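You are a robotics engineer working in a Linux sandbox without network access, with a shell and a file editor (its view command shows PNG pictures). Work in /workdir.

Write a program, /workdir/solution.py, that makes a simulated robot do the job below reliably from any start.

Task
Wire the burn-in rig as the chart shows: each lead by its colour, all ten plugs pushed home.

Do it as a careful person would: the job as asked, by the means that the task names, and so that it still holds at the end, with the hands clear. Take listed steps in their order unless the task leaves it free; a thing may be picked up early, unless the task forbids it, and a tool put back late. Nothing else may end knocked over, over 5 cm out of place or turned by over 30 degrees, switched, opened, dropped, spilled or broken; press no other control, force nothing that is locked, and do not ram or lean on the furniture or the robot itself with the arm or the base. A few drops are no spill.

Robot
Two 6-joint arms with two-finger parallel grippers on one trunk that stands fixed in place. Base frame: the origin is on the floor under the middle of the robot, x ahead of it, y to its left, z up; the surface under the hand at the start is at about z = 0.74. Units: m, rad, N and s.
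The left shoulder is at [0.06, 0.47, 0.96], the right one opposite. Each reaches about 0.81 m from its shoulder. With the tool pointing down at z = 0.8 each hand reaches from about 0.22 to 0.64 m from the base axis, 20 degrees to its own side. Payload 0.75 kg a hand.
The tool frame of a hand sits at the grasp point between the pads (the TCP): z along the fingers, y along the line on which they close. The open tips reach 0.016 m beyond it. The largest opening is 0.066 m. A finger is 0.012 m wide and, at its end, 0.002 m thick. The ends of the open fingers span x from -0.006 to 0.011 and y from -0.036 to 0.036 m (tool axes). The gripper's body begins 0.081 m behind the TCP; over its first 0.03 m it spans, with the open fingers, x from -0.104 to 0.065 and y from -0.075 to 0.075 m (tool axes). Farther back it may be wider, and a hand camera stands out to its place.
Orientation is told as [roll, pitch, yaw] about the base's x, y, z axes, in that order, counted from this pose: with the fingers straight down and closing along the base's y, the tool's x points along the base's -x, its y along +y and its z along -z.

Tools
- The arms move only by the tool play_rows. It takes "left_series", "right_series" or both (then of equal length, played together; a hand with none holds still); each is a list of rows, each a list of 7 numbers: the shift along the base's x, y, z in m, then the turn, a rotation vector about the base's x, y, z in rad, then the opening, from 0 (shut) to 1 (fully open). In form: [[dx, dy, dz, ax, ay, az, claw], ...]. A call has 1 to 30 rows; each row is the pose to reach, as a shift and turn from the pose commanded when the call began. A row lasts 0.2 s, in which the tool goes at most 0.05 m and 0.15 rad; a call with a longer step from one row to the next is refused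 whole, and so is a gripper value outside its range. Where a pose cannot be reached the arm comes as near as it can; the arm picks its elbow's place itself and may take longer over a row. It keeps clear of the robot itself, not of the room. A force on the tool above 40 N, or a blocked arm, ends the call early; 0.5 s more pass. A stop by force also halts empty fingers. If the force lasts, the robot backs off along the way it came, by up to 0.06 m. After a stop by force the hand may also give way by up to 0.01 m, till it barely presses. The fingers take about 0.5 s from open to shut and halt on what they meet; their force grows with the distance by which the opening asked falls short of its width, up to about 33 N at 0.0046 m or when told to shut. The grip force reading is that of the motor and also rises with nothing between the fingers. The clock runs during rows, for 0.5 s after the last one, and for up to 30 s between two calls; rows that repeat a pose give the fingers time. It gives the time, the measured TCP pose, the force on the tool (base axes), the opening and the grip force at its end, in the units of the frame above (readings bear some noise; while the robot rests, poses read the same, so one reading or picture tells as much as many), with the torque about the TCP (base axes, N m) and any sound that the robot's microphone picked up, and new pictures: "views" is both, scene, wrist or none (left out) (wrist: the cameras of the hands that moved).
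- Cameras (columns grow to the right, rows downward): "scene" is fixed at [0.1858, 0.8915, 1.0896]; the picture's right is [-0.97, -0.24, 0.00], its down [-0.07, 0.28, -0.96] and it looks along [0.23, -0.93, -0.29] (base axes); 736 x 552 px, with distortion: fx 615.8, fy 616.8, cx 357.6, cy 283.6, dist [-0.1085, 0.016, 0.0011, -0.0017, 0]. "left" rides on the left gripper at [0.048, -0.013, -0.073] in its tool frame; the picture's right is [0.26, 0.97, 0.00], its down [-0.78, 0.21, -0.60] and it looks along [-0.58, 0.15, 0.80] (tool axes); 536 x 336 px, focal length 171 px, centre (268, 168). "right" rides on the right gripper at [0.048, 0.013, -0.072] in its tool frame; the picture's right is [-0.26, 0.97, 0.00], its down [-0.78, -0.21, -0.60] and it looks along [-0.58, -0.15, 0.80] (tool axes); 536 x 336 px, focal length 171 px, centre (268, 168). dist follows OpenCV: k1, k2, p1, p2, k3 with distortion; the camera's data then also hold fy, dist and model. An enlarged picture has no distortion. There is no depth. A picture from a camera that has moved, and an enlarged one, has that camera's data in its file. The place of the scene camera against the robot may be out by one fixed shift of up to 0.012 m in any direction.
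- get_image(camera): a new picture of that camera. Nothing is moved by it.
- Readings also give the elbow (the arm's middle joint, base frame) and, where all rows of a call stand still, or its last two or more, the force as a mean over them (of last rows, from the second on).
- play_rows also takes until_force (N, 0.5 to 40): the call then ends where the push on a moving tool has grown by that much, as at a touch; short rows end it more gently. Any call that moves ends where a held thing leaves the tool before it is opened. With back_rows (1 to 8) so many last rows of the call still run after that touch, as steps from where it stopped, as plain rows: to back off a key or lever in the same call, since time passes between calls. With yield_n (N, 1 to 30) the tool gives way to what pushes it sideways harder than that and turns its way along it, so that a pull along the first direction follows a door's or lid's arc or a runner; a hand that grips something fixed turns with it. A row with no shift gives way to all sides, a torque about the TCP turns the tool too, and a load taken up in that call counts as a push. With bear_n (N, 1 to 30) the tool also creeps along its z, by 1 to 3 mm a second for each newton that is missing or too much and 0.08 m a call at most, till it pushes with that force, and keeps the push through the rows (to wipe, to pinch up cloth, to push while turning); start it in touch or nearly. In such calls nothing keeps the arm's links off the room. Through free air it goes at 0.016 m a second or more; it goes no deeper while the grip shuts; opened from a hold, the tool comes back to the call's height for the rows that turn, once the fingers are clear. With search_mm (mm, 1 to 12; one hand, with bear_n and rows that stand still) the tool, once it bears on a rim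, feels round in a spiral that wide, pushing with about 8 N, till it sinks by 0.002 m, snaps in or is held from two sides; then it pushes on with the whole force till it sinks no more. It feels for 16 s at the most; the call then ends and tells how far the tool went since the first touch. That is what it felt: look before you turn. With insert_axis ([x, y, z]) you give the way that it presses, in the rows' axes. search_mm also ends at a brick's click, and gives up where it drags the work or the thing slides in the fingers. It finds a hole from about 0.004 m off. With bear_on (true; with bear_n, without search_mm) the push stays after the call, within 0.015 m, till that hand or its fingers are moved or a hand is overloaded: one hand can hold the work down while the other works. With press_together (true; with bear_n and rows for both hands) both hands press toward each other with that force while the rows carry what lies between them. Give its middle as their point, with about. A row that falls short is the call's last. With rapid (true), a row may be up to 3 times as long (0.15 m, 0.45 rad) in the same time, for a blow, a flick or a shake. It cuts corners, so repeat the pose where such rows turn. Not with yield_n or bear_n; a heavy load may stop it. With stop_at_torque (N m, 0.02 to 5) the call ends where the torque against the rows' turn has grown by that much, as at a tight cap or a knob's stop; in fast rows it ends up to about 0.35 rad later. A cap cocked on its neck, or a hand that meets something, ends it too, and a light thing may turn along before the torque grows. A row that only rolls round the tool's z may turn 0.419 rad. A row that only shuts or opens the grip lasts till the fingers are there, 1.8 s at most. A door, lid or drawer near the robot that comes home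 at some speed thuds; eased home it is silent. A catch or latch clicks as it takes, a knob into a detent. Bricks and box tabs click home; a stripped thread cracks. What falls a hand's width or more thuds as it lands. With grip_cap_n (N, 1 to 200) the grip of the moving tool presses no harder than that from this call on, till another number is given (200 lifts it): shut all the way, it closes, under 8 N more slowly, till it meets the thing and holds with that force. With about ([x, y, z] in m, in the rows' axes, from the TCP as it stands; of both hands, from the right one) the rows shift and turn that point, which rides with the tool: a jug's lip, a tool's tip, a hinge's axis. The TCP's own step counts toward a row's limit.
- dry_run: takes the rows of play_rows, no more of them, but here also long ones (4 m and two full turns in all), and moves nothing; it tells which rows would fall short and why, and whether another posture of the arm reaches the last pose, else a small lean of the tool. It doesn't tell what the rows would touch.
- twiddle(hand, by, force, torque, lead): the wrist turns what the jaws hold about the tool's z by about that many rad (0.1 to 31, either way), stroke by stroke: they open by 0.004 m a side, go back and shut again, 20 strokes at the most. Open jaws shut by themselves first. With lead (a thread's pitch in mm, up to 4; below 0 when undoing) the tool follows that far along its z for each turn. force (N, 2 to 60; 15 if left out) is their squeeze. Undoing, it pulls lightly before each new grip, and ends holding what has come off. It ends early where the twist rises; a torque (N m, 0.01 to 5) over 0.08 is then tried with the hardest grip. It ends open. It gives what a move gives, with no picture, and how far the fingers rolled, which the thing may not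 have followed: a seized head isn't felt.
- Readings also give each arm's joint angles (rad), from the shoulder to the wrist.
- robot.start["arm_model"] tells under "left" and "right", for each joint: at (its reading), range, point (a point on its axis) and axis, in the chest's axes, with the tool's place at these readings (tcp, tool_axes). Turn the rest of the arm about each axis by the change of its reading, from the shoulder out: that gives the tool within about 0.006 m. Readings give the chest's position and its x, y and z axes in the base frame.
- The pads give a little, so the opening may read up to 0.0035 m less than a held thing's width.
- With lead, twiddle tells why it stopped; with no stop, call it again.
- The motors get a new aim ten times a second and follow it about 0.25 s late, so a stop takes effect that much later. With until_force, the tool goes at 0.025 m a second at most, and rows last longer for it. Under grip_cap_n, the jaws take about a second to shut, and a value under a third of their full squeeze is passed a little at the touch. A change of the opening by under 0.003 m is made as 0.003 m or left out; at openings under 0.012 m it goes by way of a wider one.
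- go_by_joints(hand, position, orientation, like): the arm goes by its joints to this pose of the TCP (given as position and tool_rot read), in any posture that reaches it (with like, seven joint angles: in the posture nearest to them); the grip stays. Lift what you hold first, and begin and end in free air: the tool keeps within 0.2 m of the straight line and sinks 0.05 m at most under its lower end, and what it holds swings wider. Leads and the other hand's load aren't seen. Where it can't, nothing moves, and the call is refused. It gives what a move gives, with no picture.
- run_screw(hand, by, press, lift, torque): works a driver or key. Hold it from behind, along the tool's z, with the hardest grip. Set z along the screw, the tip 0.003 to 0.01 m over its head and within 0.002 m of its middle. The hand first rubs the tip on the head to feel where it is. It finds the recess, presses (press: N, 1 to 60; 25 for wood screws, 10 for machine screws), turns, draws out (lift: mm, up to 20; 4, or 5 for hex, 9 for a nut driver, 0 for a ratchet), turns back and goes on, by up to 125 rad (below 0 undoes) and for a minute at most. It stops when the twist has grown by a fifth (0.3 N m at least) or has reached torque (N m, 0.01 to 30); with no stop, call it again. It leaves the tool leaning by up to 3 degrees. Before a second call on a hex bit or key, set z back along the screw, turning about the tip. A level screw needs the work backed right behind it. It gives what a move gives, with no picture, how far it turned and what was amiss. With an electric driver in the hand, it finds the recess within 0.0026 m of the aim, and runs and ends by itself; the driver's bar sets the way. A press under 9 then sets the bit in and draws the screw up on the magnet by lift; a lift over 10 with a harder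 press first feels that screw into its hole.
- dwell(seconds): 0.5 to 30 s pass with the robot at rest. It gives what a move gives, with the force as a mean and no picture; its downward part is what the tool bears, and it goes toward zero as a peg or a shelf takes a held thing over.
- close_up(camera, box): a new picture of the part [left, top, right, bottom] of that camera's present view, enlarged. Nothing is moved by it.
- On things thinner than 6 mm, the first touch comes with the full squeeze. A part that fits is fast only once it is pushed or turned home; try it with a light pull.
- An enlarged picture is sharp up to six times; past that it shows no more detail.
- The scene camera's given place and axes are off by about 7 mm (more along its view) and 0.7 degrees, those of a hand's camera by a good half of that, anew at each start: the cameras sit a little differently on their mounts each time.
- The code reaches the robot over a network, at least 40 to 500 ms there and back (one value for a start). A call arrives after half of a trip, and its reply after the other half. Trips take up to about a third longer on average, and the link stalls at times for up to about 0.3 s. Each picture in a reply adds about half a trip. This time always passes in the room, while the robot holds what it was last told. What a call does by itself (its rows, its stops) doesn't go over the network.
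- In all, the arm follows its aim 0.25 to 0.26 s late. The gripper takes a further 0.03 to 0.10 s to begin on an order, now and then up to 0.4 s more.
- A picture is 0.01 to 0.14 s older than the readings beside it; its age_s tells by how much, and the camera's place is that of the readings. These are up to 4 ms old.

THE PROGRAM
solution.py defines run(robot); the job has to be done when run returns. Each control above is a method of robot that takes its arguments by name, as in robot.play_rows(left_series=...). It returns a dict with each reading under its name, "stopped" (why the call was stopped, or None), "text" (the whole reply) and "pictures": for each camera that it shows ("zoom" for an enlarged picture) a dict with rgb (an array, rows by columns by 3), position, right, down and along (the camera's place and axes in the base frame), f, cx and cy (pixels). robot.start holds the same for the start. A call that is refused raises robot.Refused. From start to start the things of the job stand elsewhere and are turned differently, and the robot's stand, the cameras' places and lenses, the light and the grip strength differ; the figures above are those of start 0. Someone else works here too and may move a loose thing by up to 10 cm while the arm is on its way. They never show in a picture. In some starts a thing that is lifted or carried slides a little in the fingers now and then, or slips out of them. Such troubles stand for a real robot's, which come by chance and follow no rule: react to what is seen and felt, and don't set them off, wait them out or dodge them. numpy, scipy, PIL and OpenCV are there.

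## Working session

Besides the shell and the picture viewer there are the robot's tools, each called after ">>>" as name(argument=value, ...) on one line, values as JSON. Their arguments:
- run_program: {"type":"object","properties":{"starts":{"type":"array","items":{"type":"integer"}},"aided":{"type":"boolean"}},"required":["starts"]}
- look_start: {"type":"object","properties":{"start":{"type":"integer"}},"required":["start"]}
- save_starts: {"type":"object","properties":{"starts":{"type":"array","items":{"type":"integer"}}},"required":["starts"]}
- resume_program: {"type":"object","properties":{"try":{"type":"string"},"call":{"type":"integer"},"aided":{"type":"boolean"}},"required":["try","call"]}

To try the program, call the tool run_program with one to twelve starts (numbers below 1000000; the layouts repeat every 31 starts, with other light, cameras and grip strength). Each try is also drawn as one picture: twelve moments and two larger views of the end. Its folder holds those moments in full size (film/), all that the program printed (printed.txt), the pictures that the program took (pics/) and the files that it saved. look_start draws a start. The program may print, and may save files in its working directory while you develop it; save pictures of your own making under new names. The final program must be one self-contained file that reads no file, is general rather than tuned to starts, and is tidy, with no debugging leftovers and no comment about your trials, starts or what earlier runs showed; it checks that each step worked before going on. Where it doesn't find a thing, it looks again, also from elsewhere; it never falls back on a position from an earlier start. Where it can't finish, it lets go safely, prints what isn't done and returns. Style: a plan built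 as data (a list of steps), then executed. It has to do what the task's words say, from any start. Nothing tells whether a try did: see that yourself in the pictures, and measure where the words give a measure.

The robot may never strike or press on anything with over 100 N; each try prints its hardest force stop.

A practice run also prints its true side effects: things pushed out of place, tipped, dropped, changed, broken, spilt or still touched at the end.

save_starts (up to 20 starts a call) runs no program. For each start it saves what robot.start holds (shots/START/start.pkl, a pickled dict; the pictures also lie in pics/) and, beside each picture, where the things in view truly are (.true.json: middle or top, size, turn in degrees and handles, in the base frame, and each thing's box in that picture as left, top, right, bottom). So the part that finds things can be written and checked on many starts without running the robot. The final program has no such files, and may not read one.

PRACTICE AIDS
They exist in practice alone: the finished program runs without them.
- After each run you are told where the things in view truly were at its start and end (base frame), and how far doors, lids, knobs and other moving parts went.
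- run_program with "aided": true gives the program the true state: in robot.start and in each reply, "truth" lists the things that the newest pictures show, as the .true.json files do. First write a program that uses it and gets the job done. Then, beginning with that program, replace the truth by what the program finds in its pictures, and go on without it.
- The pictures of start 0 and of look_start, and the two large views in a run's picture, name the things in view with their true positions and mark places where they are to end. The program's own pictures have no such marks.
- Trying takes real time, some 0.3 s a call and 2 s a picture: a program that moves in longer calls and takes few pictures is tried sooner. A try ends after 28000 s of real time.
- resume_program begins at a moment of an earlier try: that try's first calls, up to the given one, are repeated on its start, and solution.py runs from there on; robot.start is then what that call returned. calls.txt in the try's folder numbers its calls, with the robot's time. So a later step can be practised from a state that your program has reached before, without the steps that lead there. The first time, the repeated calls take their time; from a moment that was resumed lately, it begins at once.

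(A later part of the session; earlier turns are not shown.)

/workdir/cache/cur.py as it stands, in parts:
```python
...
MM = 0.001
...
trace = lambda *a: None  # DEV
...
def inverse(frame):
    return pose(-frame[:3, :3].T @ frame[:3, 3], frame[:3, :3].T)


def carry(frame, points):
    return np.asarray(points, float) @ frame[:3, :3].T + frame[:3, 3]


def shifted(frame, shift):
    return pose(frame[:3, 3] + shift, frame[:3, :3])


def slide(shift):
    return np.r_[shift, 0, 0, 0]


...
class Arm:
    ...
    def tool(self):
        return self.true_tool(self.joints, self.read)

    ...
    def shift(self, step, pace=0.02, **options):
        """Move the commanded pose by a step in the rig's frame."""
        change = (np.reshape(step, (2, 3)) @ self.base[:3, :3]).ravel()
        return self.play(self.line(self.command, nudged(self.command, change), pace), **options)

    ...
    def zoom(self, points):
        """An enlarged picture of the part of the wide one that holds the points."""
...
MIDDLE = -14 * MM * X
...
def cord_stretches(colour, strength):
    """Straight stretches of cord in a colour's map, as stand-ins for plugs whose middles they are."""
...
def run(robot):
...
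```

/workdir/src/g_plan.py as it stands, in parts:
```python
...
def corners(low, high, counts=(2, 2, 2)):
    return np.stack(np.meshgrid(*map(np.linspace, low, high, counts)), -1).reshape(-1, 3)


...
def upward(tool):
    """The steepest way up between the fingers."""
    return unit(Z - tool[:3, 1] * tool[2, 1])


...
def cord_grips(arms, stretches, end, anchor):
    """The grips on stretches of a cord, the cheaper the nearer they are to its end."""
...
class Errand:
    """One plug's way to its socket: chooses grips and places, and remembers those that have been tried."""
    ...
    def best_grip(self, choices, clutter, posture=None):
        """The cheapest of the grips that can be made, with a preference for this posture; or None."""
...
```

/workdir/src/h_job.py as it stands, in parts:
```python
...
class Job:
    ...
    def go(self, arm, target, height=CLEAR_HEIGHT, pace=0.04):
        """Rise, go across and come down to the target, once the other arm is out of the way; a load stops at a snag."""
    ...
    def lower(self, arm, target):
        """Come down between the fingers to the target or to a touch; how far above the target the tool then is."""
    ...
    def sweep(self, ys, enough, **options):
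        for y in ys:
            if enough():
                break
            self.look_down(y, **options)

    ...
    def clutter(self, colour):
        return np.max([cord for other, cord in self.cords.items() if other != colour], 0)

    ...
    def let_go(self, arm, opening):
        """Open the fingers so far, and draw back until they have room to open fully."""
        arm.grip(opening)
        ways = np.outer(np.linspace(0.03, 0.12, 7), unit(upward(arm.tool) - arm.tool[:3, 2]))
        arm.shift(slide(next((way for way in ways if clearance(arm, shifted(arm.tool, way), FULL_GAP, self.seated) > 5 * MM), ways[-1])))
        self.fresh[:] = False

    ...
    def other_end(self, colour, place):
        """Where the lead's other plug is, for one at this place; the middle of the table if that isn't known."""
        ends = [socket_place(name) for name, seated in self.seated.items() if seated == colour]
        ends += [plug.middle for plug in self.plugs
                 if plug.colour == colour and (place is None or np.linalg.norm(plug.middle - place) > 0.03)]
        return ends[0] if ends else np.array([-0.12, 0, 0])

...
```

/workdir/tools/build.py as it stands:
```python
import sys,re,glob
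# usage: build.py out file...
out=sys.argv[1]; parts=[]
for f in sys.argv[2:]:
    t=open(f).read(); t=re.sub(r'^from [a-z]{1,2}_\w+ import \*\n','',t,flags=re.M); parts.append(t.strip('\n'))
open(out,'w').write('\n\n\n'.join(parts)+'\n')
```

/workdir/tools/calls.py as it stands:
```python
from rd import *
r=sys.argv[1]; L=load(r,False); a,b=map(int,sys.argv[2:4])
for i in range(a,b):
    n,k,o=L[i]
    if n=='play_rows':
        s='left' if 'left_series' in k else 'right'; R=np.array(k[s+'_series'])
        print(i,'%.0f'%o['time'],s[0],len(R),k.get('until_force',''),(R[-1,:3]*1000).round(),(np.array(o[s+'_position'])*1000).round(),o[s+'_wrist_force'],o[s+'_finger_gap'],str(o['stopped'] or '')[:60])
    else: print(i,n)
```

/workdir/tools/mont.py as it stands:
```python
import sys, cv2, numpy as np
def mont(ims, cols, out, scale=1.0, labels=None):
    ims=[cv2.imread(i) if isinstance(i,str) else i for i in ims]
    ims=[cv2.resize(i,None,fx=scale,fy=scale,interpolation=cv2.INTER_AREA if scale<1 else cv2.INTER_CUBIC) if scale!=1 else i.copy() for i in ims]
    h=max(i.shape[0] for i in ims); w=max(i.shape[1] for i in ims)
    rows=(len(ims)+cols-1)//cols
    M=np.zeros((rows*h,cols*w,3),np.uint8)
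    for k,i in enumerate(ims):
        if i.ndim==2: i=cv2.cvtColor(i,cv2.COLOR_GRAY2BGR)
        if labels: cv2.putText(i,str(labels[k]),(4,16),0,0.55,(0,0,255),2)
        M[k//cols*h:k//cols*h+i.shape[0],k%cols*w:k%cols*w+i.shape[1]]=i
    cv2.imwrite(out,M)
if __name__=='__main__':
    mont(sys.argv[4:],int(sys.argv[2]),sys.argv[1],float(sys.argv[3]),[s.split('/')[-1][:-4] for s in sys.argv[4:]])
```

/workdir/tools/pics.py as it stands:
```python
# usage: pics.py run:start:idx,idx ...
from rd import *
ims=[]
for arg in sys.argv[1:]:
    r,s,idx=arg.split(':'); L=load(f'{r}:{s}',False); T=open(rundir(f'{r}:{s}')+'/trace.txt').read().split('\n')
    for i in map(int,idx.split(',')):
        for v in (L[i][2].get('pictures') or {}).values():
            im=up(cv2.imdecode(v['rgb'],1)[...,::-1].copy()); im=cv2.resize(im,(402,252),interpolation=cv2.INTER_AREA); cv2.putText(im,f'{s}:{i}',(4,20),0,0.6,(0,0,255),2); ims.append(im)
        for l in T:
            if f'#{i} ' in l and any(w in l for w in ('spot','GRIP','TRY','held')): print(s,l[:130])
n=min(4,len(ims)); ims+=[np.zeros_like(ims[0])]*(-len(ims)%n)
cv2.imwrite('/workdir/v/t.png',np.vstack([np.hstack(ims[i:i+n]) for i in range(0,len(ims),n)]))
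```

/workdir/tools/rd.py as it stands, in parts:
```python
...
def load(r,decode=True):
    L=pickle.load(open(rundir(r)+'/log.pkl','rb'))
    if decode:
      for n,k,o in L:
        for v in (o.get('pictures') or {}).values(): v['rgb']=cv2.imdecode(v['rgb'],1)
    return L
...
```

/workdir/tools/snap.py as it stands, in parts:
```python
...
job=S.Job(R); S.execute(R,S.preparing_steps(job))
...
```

```bash
cd /workdir; cat src/f_find.py; cat src/e_plug.py
```

```text
from e_plug import *
# ---------------------------------------------------------------- finding plugs and cords

# The part of the table that is searched, in the rig's frame: x and y of its far left corner, rows and columns.
MAP_CORNER, MAP_SIZE = np.array([0.16, 0.72, 0]), (560, 1360)


def cells(points):
    """Columns and rows of the table's map, which has one cell to the millimetre."""
    return (MAP_CORNER - np.asarray(points))[..., [1, 0]] / MM


def stencil(shape):
    """Points, in mm from the body's middle, where a plug has its colour (body, cord) and where it has not."""
    half = shape.half_width / MM

    def grid(xs, ys):
        return np.array([(x, y) for x in xs for y in ys], float)

    along = np.linspace(-11, 11, 6)
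    return (grid(along, np.linspace(2.5 - half, half - 2.5, 4)), grid(np.linspace(-17, -29, 5), [0]),
            np.r_[grid(along, [-half - 4, half + 4]), grid([-24, -28], [-7, 7])],
            grid([19, 21], [-5, 0, 5]) if shape is FLAT else np.r_[grid([19, 22], [-5.5, 5.5]), grid([28, 31], [0])])


def plug_spots(strength, seen, shapes):
    """Where a colour's map looks like one of the shapes from above: score, column and row of the body, and heading."""
    headings = np.radians(np.arange(0, 360, 6))
    ahead = -np.c_[np.sin(headings), np.cos(headings)]
    axes = np.stack([ahead, ahead[:, ::-1] * [1, -1]], 1)
    shifts = np.mgrid[-10:11:2, -2:3:2].reshape(2, -1).T
    spots = []
    for shape in shapes:
        smooth = cv2.GaussianBlur(strength, (0, 0), 0.6 * shape.half_width / MM)
        peaks = np.argwhere((smooth > 0.55) & (smooth >= cv2.dilate(smooth, np.ones((9, 9)))))[:, ::-1]
        for peak in peaks[np.argsort(-smooth[peaks[:, 1], peaks[:, 0]])][:40]:
            middles = peak + shifts @ axes
            body, cord, flanks, front = (
                sample(strength, (middles[:, :, None] + (points @ axes)[:, None]).reshape(-1, len(points), 2)).mean(1)
                for points in stencil(shape))
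            score = 0.5 * body + 0.2 * cord + 0.3 * np.minimum(body, cord) - 0.8 * flanks - 0.4 * front
            best = np.argmax(score)
            middle, way = middles.reshape(-1, 2)[best], best // len(shifts)
            if score[best] > 0.55 and sample(np.uint8(seen), [middle + np.outer([-30, 30], ahead[way])]).all():
                spots.append((score[best], middle, headings[way]))
    kept = []
    for spot in sorted(spots, key=lambda spot: -spot[0]):
        if all(np.linalg.norm(spot[1] - other[1]) > 20 for other in kept):
            kept.append(spot)
    return kept[:4]


def over_rig(points, margin=0.0):
    return (points[..., 0] > -margin) & (abs(points[..., 1] - np.mean(RIG_ENDS)) < np.ptp(RIG_ENDS) / 2 + margin)


def map_points(height):
    rows, columns = np.indices(MAP_SIZE, np.float32) * np.float32(MM)
    return np.stack([MAP_CORNER[0] - rows, MAP_CORNER[1] - columns, np.full(MAP_SIZE, height)], -1)


UNDER_RIG = over_rig(map_points(0), -1 * MM)
ON_COLOUR_BAR = (abs(map_points(0) - [0.058, 0, 0]) < [0.014, 0.1, 1]).all(2)
DOCK_TOPS = UNDER_RIG & (abs(abs(map_points(0)[..., 1]) - 0.23) < 0.11)


def attitude(heading, pitch=0.0, roll=0.0):
    """A plug's axes; with a pitch above 0 its nose is down."""
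    return turn(heading * Z) @ turn(pitch * Y) @ turn(roll * X)


def plug_frame(middle, axes):
    return pose(middle - axes @ MIDDLE, axes)


class Plug:
    """A plug as seen from the eye, above the floor that it lies on.  Slight tilts are taken for none."""

    def __init__(self, colour, frame, share=1.0, floor=0.0, eye=None):
        self.colour, self.shape, self.share = colour, shape_of(colour), share
        self.floor, self.eye, self.middle = floor, eye, carry(frame, MIDDLE)
        self.heading, pitch, roll = Rotation.from_matrix(frame[:3, :3]).as_euler('ZYX')
        roll = wrapped(2 * roll) / 2 if self.shape is FLAT else 0.0
        self.pitch, self.roll = (angle if abs(angle) > 0.1 else 0.0 for angle in (pitch, roll))
        self.frame = plug_frame(self.middle, attitude(self.heading, self.pitch, self.roll))


def fit_lying_plug(view, rough, slack):
    """The plug near a rough one: lying flat if that suits the picture, else tilted by its cord or on its side.

    The slack, in mm, is how far off its place and its height may be.
    """
    shape, fits = rough.shape, []
    rolls = (0.0, 0.55, -0.55, math.pi / 2) if shape is FLAT else (0.0,)
    for index, (pitch, roll) in enumerate([(0.0, 0.0), *itertools.product((0.1, 0.42, 0.75), rolls)]):
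        axes, ray = attitude(rough.heading, pitch, roll), rough.middle - rough.eye
        height = rough.floor - ((np.r_[shape.body, shape.nose] - MIDDLE) @ axes[2]).min()
        guess = plug_frame(rough.middle + ray * (height - rough.middle[2]) / ray[2], axes)
        tilt = 0.15 if index else 0.025 * slack[1]
        doubt = np.diag(np.square([0, 0, 0, tilt if shape is FLAT else 0.001, tilt, 0.12]))
        doubt[:3, :3] = axes.T @ np.diag(np.square(np.array(slack)[[0, 0, 1]] * MM)) @ axes
        frame, share = view.fit_plug(rough.colour, guess, doubt)
        fits.append(Plug(rough.colour, frame, share - 0.05 * (index > 0), rough.floor, view.camera[:3, 3]))
        if fits[-1].share > 0.88:
            break
    return max(fits, key=lambda plug: plug.share)


def cord_bend(plug, strength):
    """By what angle the cord in a colour's map turns off behind the plug's sleeve."""
    angles, way = np.linspace(-2.2, 2.2, 89), plug.heading + math.pi
    arc = carry(plug.frame, -0.045 * X) + 0.04 * np.c_[np.cos(way + angles), np.sin(way + angles), 0 * angles]
    return angles[np.argmax(sample(strength, cells(arc)[None])[0] - 0.1 * abs(angles))]


def cord_stretches(colour, strength):
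    """Straight stretches of cord in a colour's map, as stand-ins for plugs whose middles they are."""
    rows, columns = np.nonzero(strength)
    points = MAP_CORNER + np.c_[-rows, -columns, np.full(len(rows), 2)] * MM
    stretches = []
    for point in points[::15]:
        near = points[np.linalg.norm(points - point, axis=1) < 12 * MM]
        if len(near) > 40 and all(np.linalg.norm(point - other.middle) > 0.02 for other in stretches):
            spreads, ways = np.linalg.eigh(np.cov(near[:, :2].T))
            if spreads[1] > 10 * spreads[0]:
                stretches.append(Plug(colour, plug_frame(near.mean(0), attitude(heading_of(ways[:, 1])))))
    return stretches


def table_maps(view, floor=0.0):
    """Each colour's map of the table, or of the boxes' tops if that is the floor, and which cells the view covers."""
    image, seen = flattened(view.picture, view.camera, MAP_CORNER + (floor + PLUG_HEIGHT) * Z, -MM * Y, -MM * X,
                            MAP_SIZE[::-1])
    maps = colour_maps(image / view.table)
    for colour, strength in maps.items():
        strength *= ~UNDER_RIG if not floor else DOCK_TOPS if colour == 'white' else UNDER_RIG & ~ON_COLOUR_BAR
    return maps, seen


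def find_plugs(view, colours, floor=0.0, slack=(3, 0.5)):
    """The plugs of these colours that lie on the table, or on the boxes if their tops are the floor."""
    maps, seen = table_maps(view, floor)
    plugs = []
    for colour in colours:
        for score, (column, row), heading in plug_spots(maps[colour], seen, {shape_of(colour), ROUND}):
            middle = MAP_CORNER + [-row * MM, -column * MM, floor + PLUG_HEIGHT]
            rough = Plug(colour, plug_frame(middle, attitude(heading)), score, floor, view.camera[:3, 3])
            plug = fit_lying_plug(view, rough, slack)
            trace('spot', colour, score, plug.share, plug.frame[:3, 3] / MM, math.degrees(heading), plug.pitch, plug.roll)  # DEV
            if plug.share + score > (1.56 if colour == 'white' else 1.4):
                plugs.append(plug)
    return plugs
from d_hand import *
# ---------------------------------------------------------------- plugs

# How much of each colour there is in a pixel, once the table has been made grey.
TINTS = {'red': (1, -1, 0), 'yellow': (0, 1, -1), 'green': (-1, 1, 0), 'blue': (-1, 0, 1), 'white': (-1, 0, 1)}
PLUG_HEIGHT = 6 * MM
MIDDLE = -14 * MM * X


def lathed(*rings):
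    angles = np.linspace(0, 2 * math.pi, 16, endpoint=False)
    return np.concatenate([np.c_[np.full(16, x), r * np.cos(angles), r * np.sin(angles)] for x, r in rings]) * MM


def rounded(back, front, half_width, half_height, radius):
    ball = unit(np.mgrid[0:3, 0:3, 0:3].reshape(3, -1).T[1:].astype(float)) * radius
    corner = ball + np.array([(front - back) / 2, half_width, half_height]) - radius
    signs = np.mgrid[-1:2:2, -1:2:2, -1:2:2].reshape(3, -1).T
    return ((corner * signs[:, None]).reshape(-1, 3) + (front + back) / 2 * X) * MM


class Shape:
    """A plug's convex parts.  Its frame lies where the nose leaves the body, with x along the nose."""

    def __init__(self, body, sleeve, nose):
        self.body, self.sleeve, self.nose = body, sleeve, nose
        self.half_width, self.half_height, self.nose_length = body[:, 1].max(), body[:, 2].max(), nose[:, 0].max()


FLAT = Shape(rounded(-27.6, 0, 9.8, 5.8, 1.9), lathed((-27.6, 4.3), (-38.5, 2.85)), rounded(-1, 8.5, 7, 2.25, 0.3))
ROUND = Shape(lathed((0, 5.9), (-27, 5.9)), lathed((-27, 5.0), (-38.5, 2.5)), lathed((-1, 2.5), (9, 2.5), (10, 1.0)))


def shape_of(colour):
    return ROUND if colour == 'white' else FLAT


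def inside(polygon, pixels, margin):
    polygon = np.asarray(polygon, np.float32)
    return np.array([cv2.pointPolygonTest(polygon, (float(u), float(v)), True) > -margin for u, v in pixels], bool)


def plug_lines(picture, camera, shape):
    """Points on the outline of the plug's coloured parts, their pixels, and normals that point inward."""
    parts, hulls = [shape.body, shape.sleeve], []
    for part in parts:
        pixels = picture.pixels(carry(inverse(camera), part))
        order = cv2.convexHull(pixels.astype(np.float32), returnPoints=False).ravel()
        hulls.append((part[order], pixels[order]))
    points, normals = [], []
    for (corners, pixels), (_, other) in zip(hulls, hulls[::-1]):
        sides, spans = np.roll(corners, -1, 0) - corners, np.roll(pixels, -1, 0) - pixels
        lengths = np.linalg.norm(sides, axis=1)
        ends = np.cumsum(lengths)
        marks = np.arange(0.5 * MM, ends[-1], 0.8 * MM)
        side = np.searchsorted(ends, marks)
        found = corners[side] + sides[side] * (1 - (ends[side] - marks) / lengths[side])[:, None]
        inward = unit(spans[side])[:, ::-1] * [-1, 1]
        cord = (found[:, 0] < shape.sleeve[:, 0].min() + 0.3 * MM)
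        kept = ~cord & ~inside(other, picture.pixels(carry(inverse(camera), found)), 1.5)
        points.append(found[kept])
        normals.append(inward[kept])
    points = np.concatenate(points)
    return points, picture.pixels(carry(inverse(camera), points)), np.concatenate(normals)


def table_colour(picture, camera):
    """The bare table's colour in a picture, or None if it shows too little of it."""
    points = np.mgrid[-0.26:-0.01:40j, -0.6:0.7:200j, 0:1].reshape(3, -1).T
    local = carry(inverse(camera), points)
    pixels = picture.pixels(local[picture.shows(local)])
    if len(pixels) < 20:
        return None
    colours = sample(picture.rgb, pixels[None])[0]
    red, green, blue = colours.T
    beige = colours[(red > 1.02 * blue) & (green > blue) & (red < 1.6 * blue) & (green > 50)]
    return np.median(beige, 0) if len(beige) >= 10 else None


def colour_maps(image):
    """For each lead's colour, how surely a pixel has it; the image is scaled so that the table reads 1."""
    red, green, blue = cv2.split(image / (image.sum(2, keepdims=True) + np.float32(0.25)))
    maps = {'red': (red - np.maximum(green, blue) - 0.06) / 0.1,
            'yellow': np.minimum(np.minimum(red, green) - blue - 0.06, 0.22 - red + green) / 0.1,
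            'green': np.minimum((green - red - 0.06) / 0.08, (green - blue) / 0.04),
            'blue': (blue - np.maximum(red, green) - 0.09) / 0.08,
            'white': np.minimum((image[..., 2] - image[..., 0] - 0.04) / 0.12, (image[..., 0] - 0.6) / 0.25)}
    return {colour: np.clip(value, 0, 1) for colour, value in maps.items()}


class View:
    """A hand's picture, with where it was taken from and what the fingers and the leads cover in it."""

    def __init__(self, arm, picture):
        self.picture, self.camera, self.seat, self.gap = picture, arm.camera, arm.seat, arm.gap
        table = table_colour(picture, self.camera)
        self.table = arm.table = arm.table if table is None else table
        self.maps = colour_maps(picture.rgb / self.table)

    def behind_fingers(self, local):
        """Which of the points, given in the camera's axes, the fingers hide."""
        picture, seat = self.picture, self.seat
        hidden, in_tool = np.zeros(len(local), bool), carry(seat, local)
        for side in (1, -1):
            outline = picture.pixels(carry(inverse(seat), (FINGER_OUTLINE * MM + self.gap / 2 * Y) * [1, side, 1]))
            beyond_pad = [side * p[..., 1] - self.gap / 2 - 0.106 * (16 * MM - p[..., 2]) for p in (in_tool, seat[:3, 3])]
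            covered = inside(outline, picture.pixels(local), 0.004 * picture.focal)
            hidden |= covered & ((beyond_pad[0] > 0.3 * MM) | (beyond_pad[1] > 0))
        return hidden

    def fit_plug(self, colour, guess, doubt, least=75):
        """The plug's frame near the guessed one, and the share of its visible outline that agrees.

        The doubt is taken in the plug's axes, about the middle of its body.  The outline counts as so many points
        at the least.
        """
        picture, shape, camera = self.picture, shape_of(colour), inverse(guess) @ self.camera
        image = cv2.GaussianBlur(picture.rgb @ np.float32(np.array(TINTS[colour]) * 150 / self.table), (0, 0), 0.8)
        others = np.max([strength for other, strength in self.maps.items() if other != colour], 0) - self.maps[colour]
        scale, full = picture.focal / np.linalg.norm(camera[:3, 3] - MIDDLE), max(12.0, 0.4 * np.percentile(image, 99.7))

        def outline(camera):
            points, pixels, normals = plug_lines(picture, camera, shape)
            local = carry(inverse(camera), points)
            kept = picture.shows(local, 3) & ~self.behind_fingers(local)
            return points[kept], pixels[kept], normals[kept]

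        def agreement(pixels, blur):
            smooth = cv2.GaussianBlur(image, (0, 0), blur)
            rise = sample(smooth, pixels + 2 * blur * inward) - sample(smooth, pixels - 2 * blur * inward)
            return np.clip(rise / full, -1, 1).mean(1)

        def measure(camera, reach):
            points, pixels, normals = outline(camera)
            if len(points):
                offsets, found = nearest_edges(image, pixels, normals, max(1.5, reach * scale), 0.12 * full)
                yield picture, points[found], normals[found], offsets[found], np.full(found.sum(), 0.5)

        points, _, inward = outline(camera)
        if len(points) < 25:
            return guess, 0.0
        likely = likely_poses(picture, camera, MIDDLE, doubt, points, max(0.8, 0.8 * MM * scale), agreement, 1)[0]
        camera, _, agreeing = fit_camera(camera, MIDDLE, np.linalg.inv(doubt), measure,
                                         np.array([3, 2, 1.3, 0.8, 0.5, 0.4]) * MM, likely)
        _, pixels, normals = outline(camera)
        crossed = (sample(others, [pixels + MM * scale * normals]) > 0.5).sum() if len(pixels) else 0
        return self.camera @ inverse(camera), min(1.0, agreeing / max(least, 0.7 * len(pixels), len(pixels) - crossed))
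```

```bash
cd /workdir/tools; grep -n " sight \|TRY" ../runs/045_start66/trace.txt | head -30 | cut -c1-60; python pics.py 45:66:18,56,84,131,220,301,466,535,624,691,1005,1080 | head -5
```

```text
3:  24 #12 sight 0.96 [-2.2 -1.5 -1. 1.5 1.5 -1.9]
4:  28 #14 sight 0.98 [-1.6 0.2 -1.3 0.3 -1.7 -4.4]
5:  31 #16 sight 0.93 [-0.5 0.8 -0.5 0.8 1.7 1.3]
6:  35 #18 sight 0.93 [ 0.1 0.4 -0. 2.5 -3.4 1.8]
9:  38 #20 sight 0.95 [-0.1 0.2 0.2 0.2 -1.4 1.4]
13:  42 #22 sight 0.98 [ 0. 0.4 -0.1 3.6 0.5 0.9]
17:  45 #24 sight 0.00 [-0. -0. -0. 0. 0. 0.]
20:  68 #35 sight 0.94 [-1.2 -0.6 -0.2 -0.7 0.2 -0.8]
21:  72 #37 sight 0.97 [ 1.3 0. 0.5 1.6 -3.1 0.1]
22:  75 #39 sight 0.96 [ 0.5 -0.2 -0.1 -0.7 -0. -0.7]
23:  79 #41 sight 0.86 [ 0.1 -0. 0. -0.9 0.7 1.1]
26:  82 #43 sight 0.95 [-0.1 -0.2 -0.2 1.2 -0.4 -0.5]
29:  86 #45 sight 0.95 [ 0. 0. 0.1 0.4 -0.7 0.4]
33:  90 #47 sight 0.00 [-0. -0. -0. 0. 0. 0.]
114:  99 #53 TRY yellow SOURCE 1
115: 107 #56 sight 0.93 [ 0. -0.1 -0.1 -0.4 -1. -0.8]
128: 158 #58 TRY yellow SOURCE 1
129: 162 #83 sight 0.93 [ 0.1 0. -0. 1.3 -2. -0.4]
137: 205 #100 sight 0.91 [-0.1 -0.5 0. -2.4 0.1 -2. ]
139: 211 #105 sight 0.90 [-0.1 -0.3 0.1 -0.6 1.3 -2.1]
159: 245 #106 TRY white SOURCE DC
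160: 254 #131 sight 0.00 [-0. -0. -0. 0. 0. 0.]
168: 297 #147 sight 0.93 [-0.2 -0.1 -0.2 -1.3 0.3 0.2]
170: 302 #152 sight 0.95 [ 0. -0.2 0.1 -1.1 0.5 0.3]
190: 334 #153 TRY blue DOCK D
191: 339 #175 sight 0.94 [ 0.1 0. 0.1 0.6 -0.8 0. ]
199: 371 #191 sight 0.84 [-0. -0.2 0. 0.7 -0.8 -0.5]
201: 377 #197 sight 0.87 [ 0. -0.1 0.3 0.3 -0.8 -0.4]
219: 407 #198 TRY blue SOURCE 2
220: 415 #220 sight 0.97 [-0.3 0.1 0.1 -0.7 1.1 -0.7]
66   35 #18 spot blue 1.00 0.91 [-95. 217. 3.4] 90.00 0.47 -0.13
66   35 #18 spot white 1.00 1.00 [-265.8 116.1 5.7] 174.00 0.00 0.00
66  107 #56 spot yellow 1.00 0.94 [-81.5 -89.2 5.5] 264.00 0.00 0.00
66  254 #131 spot white 1.00 1.00 [ -57.6 -462.2 6. ] 270.00 0.00 0.00
66  415 #220 spot yellow 1.00 0.97 [-18.7 330.1 5.3] 72.00 0.00 0.00
```

```bash
cd /workdir/tools; python pics.py 45:66:18,56,83,220,301,466,535,624,691,1005,1080 >/dev/null
```

```text
(no output)
```

View /workdir/v/t.png

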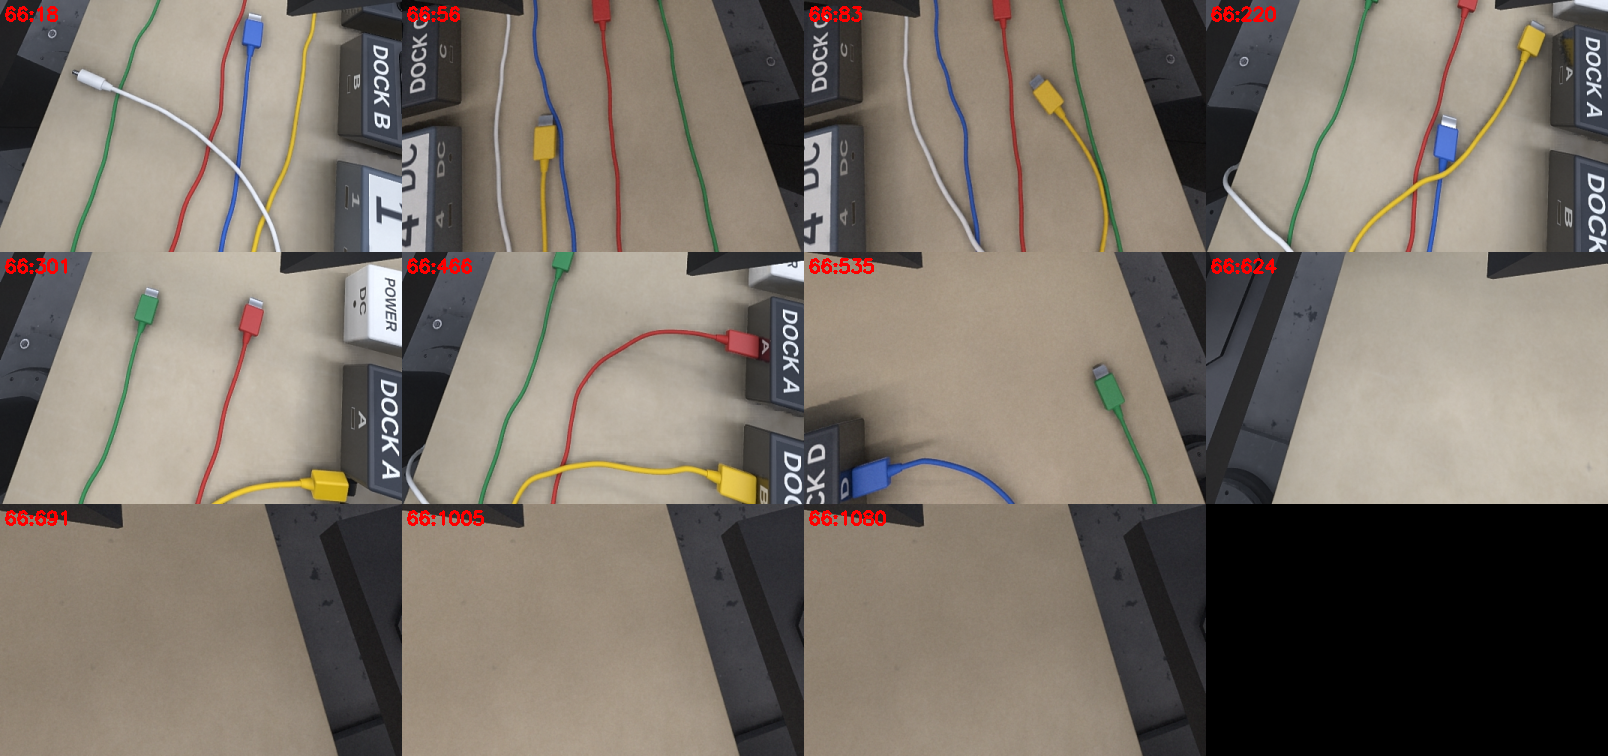

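```bash
cd /workdir/tools; sed -n 300,345p ../runs/045_start73/trace.txt | grep -v "near\|push\|spot" | cut -c1-200; python calls.py 45:73 355 366;  grep -h "spot white" ../runs/0*_start4/trace.txt ../runs/0*_start35/trace.txt 2>/dev/null | head -4; python pics.py 45:73:315,317,333,339,366 > /dev/null
```

```text
 483 #297 gripped 19.20 0.66 [-2.9 -2.6 0.1 -6.5 9.6 -2.3]
 509 #297 laid 19.20 [-0.4 -1.6 0.4 -7. 0. 6.5]
 513 #297 TRY yellow SOURCE 1
 517 #318 sight 0.88 [-0.3 -0.2 -0.2 -1.3 2.2 -4.3]
 517 #318 grip (left direct 14.00 0.45 0.00 0.00 12.00 8.50) 18.08 8.50
 528 #321 close 0.91 [-0.1 -1.7 -2.5] 9.80 -0.03 0.22 -0.23
 528 #321 grip (left direct 14.00 0.45 0.00 0.00 12.00 8.50) 16.08 8.50
 528 #321 GRIP [-72.2 42.2 9.8] 30.77 0.22 -0.23 (left direct 14.00 0.45 0.00 0.00 12.00 8.50)
 541 #321 lowered [ 0.7 0.6 -1.7 0.5 3.5 4.1]
 543 #321 gripped 18.80 -1.60 [ 0.9 -0.3 -2.1 0.2 2.3 3.7]
 550 #334 sight 0.91 [ 0.2 -0.2 0.4 0.3 -0.1 0. ]
 550 #335 held 0.92 [ 0.3 -0.7 -0.1 -12.1 -4.2 -17. ]
 553 #338 sight 0.90 [ 0. -0.2 0.1 0.1 0.4 -1.2]
 553 #339 held 0.95 [-0. -0. 0. -0.5 -1.4 0.3]
 586 #339 HEARD snap
 588 #339 snap [ 0. -0.2 -0.8 8.8 3.4 -12.8]
 591 #339 SEATED SOURCE 1
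 591 #339 TRY red DOCK A
 593 #339 STOP stopped in row 6 (left hand): the force on the tool passed its limit at 40 N (the readings are from after the stop); the commanded pose is now the measured one
 593 #339 HEARD pop
 593 #369 sight 0.89 [ 0.5 -0.8 0.2 -0.6 -0.7 -3.2]
 598 #371 sight 0.99 [-0.2 0.3 -0. 2.9 2. 0.7]
355 572 l 4  [7. 8. 1.] [478.  23. 782.] [-19.2, 6.1, 1.8] 0.0188 
356 574 l 4  [5. 5. 2.] [479.  24. 782.] [-15.8, -1.3, 0.1] 0.0188 
357 575 l 4  [ 1. -1. -0.] [480.  24. 783.] [-22.7, 7.7, 1.8] 0.0188 
358 577 l 4  [1. 3. 0.] [480.  22. 781.] [-15.3, -6.9, 4.3] 0.0188 
359 578 l 4  [ 0. -8.  9.] [481.  23. 782.] [-22.1, 9.0, -3.7] 0.0188 
360 580 l 4  [-3.  1. -8.] [481.  23. 782.] [-15.2, -4.4, 5.7] 0.0188 
361 582 l 5  [ 9.  2. 10.] [481.  22. 782.] [-22.4, 5.5, -4.1] 0.0188 
362 583 l 4  [-0.  0. -5.] [482.  23. 781.] [-19.0, -2.1, 5.1] 0.0188 
363 584 l 4  [ 3. -4.  7.] [482.  24. 782.] [-27.8, 13.8, -1.8] 0.0188 
364 586 l 5  [ 6. 14. -4.] [483.  22. 780.] [-18.0, -9.1, 1.8] 0.0188 
365 588 l 5  [-39. -29. -21.] [484.  23. 781.] [-8.5, 1.1, 1.8] 0.0188 
  29 #18 spot white 1.00 1.00 [-265.8 116.4 5.6] 174.00
  32 #20 spot white 1.00 1.00 [-265.4 116.7 5.7] 174.00
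  63 #41 spot white 1.00 0.98 [-266.9 116.7 6.4] 174.00
  63 #41 spot white 0.68 0.31 [-39.2 -31.3 6. ] 90.00
```

View /workdir/v/t.png

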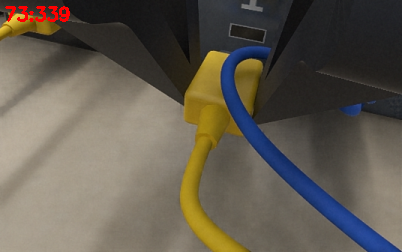

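```bash
cd /workdir/tools; cat snap.py mkres.py ld.py; sed -n 536,546p ../runs/045_start66/trace.txt | cut -c1-220; python calls.py 45:66 620 642
```

```text
# usage: snap.py run:start call   -> replays the run offline, saves the Job at the first TRY at or after the call
from rd import *
import importlib.util,zlib
r,N=sys.argv[1],int(sys.argv[2]); L=load(r,False)
spec=importlib.util.spec_from_file_location('solution',rundir(r)+'/solution.py'); S=importlib.util.module_from_spec(spec); sys.modules['solution']=S; spec.loader.exec_module(S)
def dec(o):
    o=dict(o)
    if o.get('pictures'): o['pictures']={k:dict(v,rgb=cv2.imdecode(v['rgb'],1)) for k,v in o['pictures'].items()}
    return o
class Replay:
    Refused=KeyError
    def __init__(s): s.start=dec(L[0][2]); s.n=0
    def __getattr__(s,name):
        def call(**kw):
            s.n+=1; n,k,o=L[s.n]; assert n==name,(s.n,n,name)
            for key in kw:
                if key.endswith('series'): assert np.allclose(kw[key],k[key],atol=2e-4),(s.n,np.abs(np.array(kw[key])-k[key]).max())
            return dec(o)
        return call
R=Replay()
def hook(*a):
    if a[0]=='TRY' and R.n>=N:
        f=sys._getframe(1).f_locals; job=f['self']
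        for arm in job.arms: arm.robot=None; arm.reply={}
        out='/workdir/cache/snap_%s_%d.pkl'%(r.replace(':','_'),R.n)
        open(out,'wb').write(zlib.compress(pickle.dumps((job,f['colour'],f['socket'],f['place'])))); print(out,R.n,a,os.path.getsize(out)); sys.exit()
S.trace=hook
job=S.Job(R); S.execute(R,S.preparing_steps(job))
for _ in range(3): S.execute(R,S.wiring_steps(job))
# usage: mkres.py snapfile seconds [body.py] -> solution.py that goes on from the saved Job
import sys,base64,subprocess,glob
blob=base64.b85encode(open(sys.argv[1],'rb').read()).decode()
body=open(sys.argv[3]).read() if len(sys.argv)>3 else 'def body(job,colour,socket,place): print(job.plug_in(colour,socket,place))\n'
open('/tmp/res.py','w').write(f'''
import zlib,base64,io
class U(pickle.Unpickler):
    def find_class(s,m,n): return globals()[n] if m=='solution' else super().find_class(m,n)
{body}
def run(robot):
    global CAP
    CAP=robot.start['time']+{sys.argv[2]}
    job,colour,socket,place=U(io.BytesIO(zlib.decompress(base64.b85decode({blob!r})))).load()
    robot=Recorder(robot); robot.job=job
    for a in job.arms: a.robot=robot
    try: body(job,colour,socket,place)
    except Cap: print('CAP')
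    finally: robot.save()
''')
subprocess.run(['python','/workdir/tools/build.py','/workdir/solution.py']+sorted(glob.glob('/workdir/src/[a-y]*.py'))+['/workdir/tools/rec.py','/workdir/src/z_run.py','/tmp/res.py'])
from rd import *
import zlib,io,importlib.util,subprocess
subprocess.run('cd /workdir && python tools/build.py cache/cur.py src/[a-z]*.py',shell=True)
spec=importlib.util.spec_from_file_location('solution','/workdir/cache/cur.py'); S=importlib.util.module_from_spec(spec); sys.modules['solution']=S; spec.loader.exec_module(S)
def snap(n): return pickle.loads(zlib.decompress(open(f'/workdir/cache/snap_{n}.pkl','rb').read()))
1204 #615 sight 0.00 [ 0. -0. -0. 0. 0. 0.]
1213 #618 sight 0.00 [ 0. -0. 0. 0. 0. 0.]
1217 #620 sight 0.00 [-0. 0. 0. 0. 0. 0.]
1220 #622 sight 0.00 [ 0. -0. 0. 0. 0. 0.]
1223 #624 sight 0.00 [ 0. -0. -0. 0. 0. 0.]
1223 #624 NO GRIP None
1223 #624 grip (left relay 14.00 0.35 0 0 13.00 8.50) 1.64 5.00
1223 #624 TUG 13 [-0.3 0.1 0. ] ([-247.6 56.3 16.5] (left relay 14.00 0.35 0 0 13.00 8.50)) [-132.3 137.1 2. ] [-0.2 0.1 0. ]
1250 #624 lowered [ 0.4 2.9 -0.6 10.6 0.2 -2.1]
1252 #624 gripped 0.40 0.00 [-0.3 3.3 0.3 13.4 2.4 -3.1]
1256 #624 TRY white POWER DC
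620 close_up
621 1220 l 8  [ -2. 128.   0.] [ 289.  364. 1086.] [2.8, -1.5, 1.6] 0.0658 
622 close_up
623 1223 l 8  [ -3. 126.  -1.] [ 284.  491. 1084.] [-3.5, -1.9, -2.1] 0.0658 
624 close_up
625 1226 l 5  [0. 0. 0.] [ 285.  491. 1084.] [0.1, -0.9, -0.7] 0.0157 
626 1231 l 20  [ -10. -219. -121.] [272. 280. 962.] [-3.6, 2.0, -1.0] 0.0157 
627 1236 l 20  [ -11. -240. -133.] [263.  39. 827.] [-3.7, 6.1, 1.3] 0.0157 
628 1238 l 6  [ -1. -24. -52.] [261.  14. 778.] [-2.9, 5.8, 1.7] 0.0157 
629 1240 l 2  [ 2. -5. -4.] [263.   9. 772.] [-3.3, 5.8, 0.9] 0.0157 
630 1241 l 2  [ 0. -1.  0.] [261.   7. 772.] [-2.3, 2.1, 2.0] 0.0157 
631 1242 l 2  [1. 1. 0.] [261.   7. 772.] [-1.1, 1.8, 0.6] 0.0157 
632 1244 l 2  [1. 1. 1.] [262.   7. 772.] [1.2, -3.7, -0.5] 0.0157 
633 1245 l 2  [1. 1. 0.] [262.  10. 770.] [2.7, -5.2, -0.4] 0.0157 
634 1246 l 2  [ 1. -1.  2.] [262.  10. 770.] [0.4, 0.3, -0.8] 0.0157 
635 1248 l 3 12 [  0.  -1. -10.] [264.   8. 765.] [-2.1, 3.8, 2.5] 0.0157 
636 1249 l 2 12 [-1.  0. -5.] [265.   7. 761.] [0.4, -0.5, 1.4] 0.0157 
637 1250 l 2 4 [-1.  1. -7.] [263.  11. 755.] [-1.6, 2.5, -0.4] 0.0157 stopped in row 2 (left hand): the force on the tool changed 
638 1252 l 5  [0. 0. 0.] [262.  12. 756.] [-2.6, 4.0, -0.1] 0.0004 
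639 1254 l 5  [0. 0. 0.] [262.  12. 756.] [-1.1, 2.8, -0.6] 0.0164 
640 1256 l 3  [ 5. -2. 30.] [266.  12. 776.] [0.5, 0.3, -3.5] 0.0164 
641 1261 l 20  [ 33.  24. 186.] [303.  27. 964.] [0.0, -1.6, -2.8] 0.0656 
```

```bash
cd /workdir/tools; time python snap.py 45:66 570; cat > body1.py <<'E'
def body(job,colour,socket,place):
    errand=Errand(job.arms,colour,socket,job.seated)
    job.sweep([0.1,0.0,-0.1],lambda: False)
    end=np.array([-0.28,0.07,0.002]); anchor=job.other_end(colour,None)
    for k in range(3):
        stretches=cord_stretches(colour,job.cords[colour])
        trace('stretches',[s.middle/MM for s in stretches])
        grip=errand.best_grip(cord_grips(job.arms,stretches,end,anchor),job.clutter(colour))
        arm=grip.arm; up=upward(grip.tool); mid=carry(grip.tool@inverse(grip.frame),MIDDLE)
        arm.grip(grip.opening); job.go(arm,shifted(grip.tool,0.022*up),grip.tool[2,3]+0.06,0.02)
        arm.zoom(mid+corners([-0.03]*3,[0.03]*3))
        job.lower(arm,grip.tool); arm.zoom(mid+corners([-0.03]*3,[0.03]*3))
        arm.grip(0); trace('gripped',arm.gap/MM,arm.reply[arm.side+'_finger_force'])
        arm.shift(slide(0.02*Z)); arm.zoom(mid+corners([-0.03]*3,[0.03]*3)); trace('lifted',arm.gap/MM)
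        arm.shift(slide(-0.02*Z)); job.let_go(arm,grip.opening); errand.failed_grips.append(grip.kind)
E
ls ../cache/snap_45*
```

```text
/workdir/cache/snap_45_66_575.pkl 575 ('TRY', 'white', 'POWER DC') 1475671
../cache/snap_45_66_575.pkl
real	0m44.036s
user	0m53.638s
sys	0m1.152s
```

```bash
cd /workdir/tools; python mkres.py ../cache/snap_45_66_575.pkl 400 body1.py; sed -n 574,578p ../runs/045_start66/calls.txt | cut -c1-100; grep -n "^ *57[4-6]" ../runs/045_start66/calls.txt | cut -c1-100
```

```text
574 1109.2 s play_rows
575 1110.7 s play_rows
576 1114.0 s play_rows
577 1118.5 s play_rows
578 1118.9 s close_up
574:574 1109.2 s play_rows
575:575 1110.7 s play_rows
576:576 1114.0 s play_rows
```

>>> resume_program(try="045_start66", call=575)

```text
start 66: the program ran to its end; ended at 1242 s after 71 calls; force stops 0; side effects: none; picture: runs/046_start66/film.png
truly, at the start (base frame, m): red lead middle [0.382, 0.028, 0.743]; red plug middle [0.413, 0.298, 0.746], turned -7.0 degrees; red plug middle [0.351, -0.242, 0.746], turned 173.0 degrees; yellow lead middle [0.465, 0.103, 0.743]; yellow plug middle [0.488, 0.334, 0.746], turned -2.0 degrees; yellow plug middle [0.429, -0.125, 0.746], turned 171.0 degrees; green lead middle [0.291, 0.01, 0.743]; green plug middle [0.301, 0.281, 0.746], turned -2.0 degrees; green plug middle [0.281, -0.262, 0.746], turned 178.0 degrees; blue lead middle [0.42, -0.116, 0.743]; blue plug middle [0.413, 0.155, 0.746], turned 2.0 degrees; blue plug middle [0.428, -0.388, 0.746], turned -178.0 degrees; white lead middle [0.436, -0.158, 0.744]; white plug middle [0.256, 0.065, 0.746], turned 84.0 degrees; white plug middle [0.452, -0.498, 0.746], turned 179.0 degrees
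truly, at the end (base frame, m): red lead middle [0.382, 0.07, 0.752]; red plug middle [0.493, 0.235, 0.77], turned -90.0 degrees; red plug middle [0.493, -0.051, 0.77], turned -89.0 degrees; yellow lead middle [0.382, 0.046, 0.76]; yellow plug middle [0.493, 0.125, 0.77], turned -91.0 degrees; yellow plug middle [0.493, 0.033, 0.77], turned -88.0 degrees; green lead middle [0.371, -0.109, 0.756]; green plug middle [0.493, -0.092, 0.77], turned -91.0 degrees; green plug middle [0.493, -0.225, 0.77], turned -91.0 degrees; blue lead middle [0.388, -0.149, 0.753]; blue plug middle [0.493, -0.008, 0.77], turned -92.0 degrees; blue plug middle [0.493, -0.335, 0.77], turned -90.0 degrees; white lead middle [0.275, -0.006, 0.663]; white plug middle [0.198, 0.026, 0.38], turned 119.0 degrees; white plug middle [0.494, -0.133, 0.769], turned -91.0 degrees
```

```bash
cd /workdir/tools; cut -c1-400 ../runs/046_start66/trace.txt; python - <<'E'
from rd import *
L=load('46:66',False); print([i for i,l in enumerate(L) if l[0]=='close_up'])
import subprocess
subprocess.run('python pics.py 46:66:'+','.join(str(i) for i,l in enumerate(L) if l[0]=='close_up'),shell=True,capture_output=True)
E
```

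```text
1116 #2 sight 0.77 [-0.1 0.1 0. 0.2 0.7 0.8]
1116 #2 spot red 0.96 0.87 [ 2.6 -2.5 21.2] 0.00 0.00 0.00
1116 #2 spot yellow 0.97 0.88 [ 5.1 83.8 19.4] 0.00 -0.32 0.23
1116 #2 spot green 0.94 0.89 [ 2.2 -44.4 22.7] 354.00 0.00 0.00
1116 #2 spot blue 0.96 0.85 [ 5.9 40. 17.7] 354.00 -0.34 0.55
1120 #4 sight 0.79 [ 0. -0.1 0.1 -1.4 -0.5 -0.4]
1120 #4 spot red 1.00 0.90 [ 3.5 0.1 21.5] 0.00 -0.34 0.71
1120 #4 spot green 0.99 0.89 [ 5.4 -43.5 16.4] 0.00 -0.30 0.58
1120 #4 spot blue 1.00 0.82 [ 2.3 43.7 16.3] 0.00 0.38 0.00
1120 #4 spot white 1.00 0.60 [ 3.1 -86.6 12.7] 0.00 0.00 0.00
1125 #6 sight 0.93 [-0.1 -0.1 -0.1 -1. 0.5 -0.4]
1125 #6 spot green 0.99 0.83 [ 8.7 -38.1 2.7] 348.00 0.26 0.00
1125 #6 spot green 0.97 0.89 [ 5.8 -177.7 15.7] 0.00 -0.24 0.45
1125 #6 spot white 1.00 0.58 [ 1.4 -82.6 17.2] 0.00 0.12 0.00
1125 #6 stretches ([-32.3 -81.4 2. ] [-54.5 -75.9 2. ] [-70.3 -61.2 2. ] [-78.9 -43. 2. ] [-85.9 -25.7 2. ] [-99.9 -4.5 2. ] [-111.5 14.5 2. ] [-126.5 29.7 2. ] [-155.6 37. 2. ] [-177.1 38. 2. ] [-201.6 42.2 2. ] [-221.1 49.1 2. ] [-240.1 57. 2. ] [-259.7 64.1 2. ] [-279.4 72.9 2. ])
1125 #6 grip (left relay 14.00 0 3.14 0 13.00 8.50) 1.26 5.00
1156 #21 gripped 0.00 31.70
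1158 #24 lifted 0.00
1163 #24 stretches ([-32.3 -81.4 2. ] [-54.5 -75.9 2. ] [-70.3 -61.2 2. ] [-78.9 -43. 2. ] [-85.9 -25.7 2. ] [-99.9 -4.5 2. ] [-111.5 14.5 2. ] [-126.5 29.7 2. ] [-155.6 37. 2. ] [-177.1 38. 2. ] [-201.6 42.2 2. ] [-221.1 49.1 2. ] [-240.1 57. 2. ] [-259.7 64.1 2. ] [-279.4 72.9 2. ])
1163 #24 grip (right relay 14.00 0 0 0 13.00 8.50) 2.66 5.00
1194 #42 gripped 0.00 23.00
1195 #45 lifted 0.00
1201 #45 stretches ([-32.3 -81.4 2. ] [-54.5 -75.9 2. ] [-70.3 -61.2 2. ] [-78.9 -43. 2. ] [-85.9 -25.7 2. ] [-99.9 -4.5 2. ] [-111.5 14.5 2. ] [-126.5 29.7 2. ] [-155.6 37. 2. ] [-177.1 38. 2. ] [-201.6 42.2 2. ] [-221.1 49.1 2. ] [-240.1 57. 2. ] [-259.7 64.1 2. ] [-279.4 72.9 2. ])
1201 #45 grip (left relay 14.00 0 3.14 0 13.00 8.50) 5.26 5.00
1235 #65 gripped 0.40 33.00
1236 #68 lifted 0.40
[2, 4, 6, 11, 21, 24, 32, 42, 45, 54, 65, 68]
```

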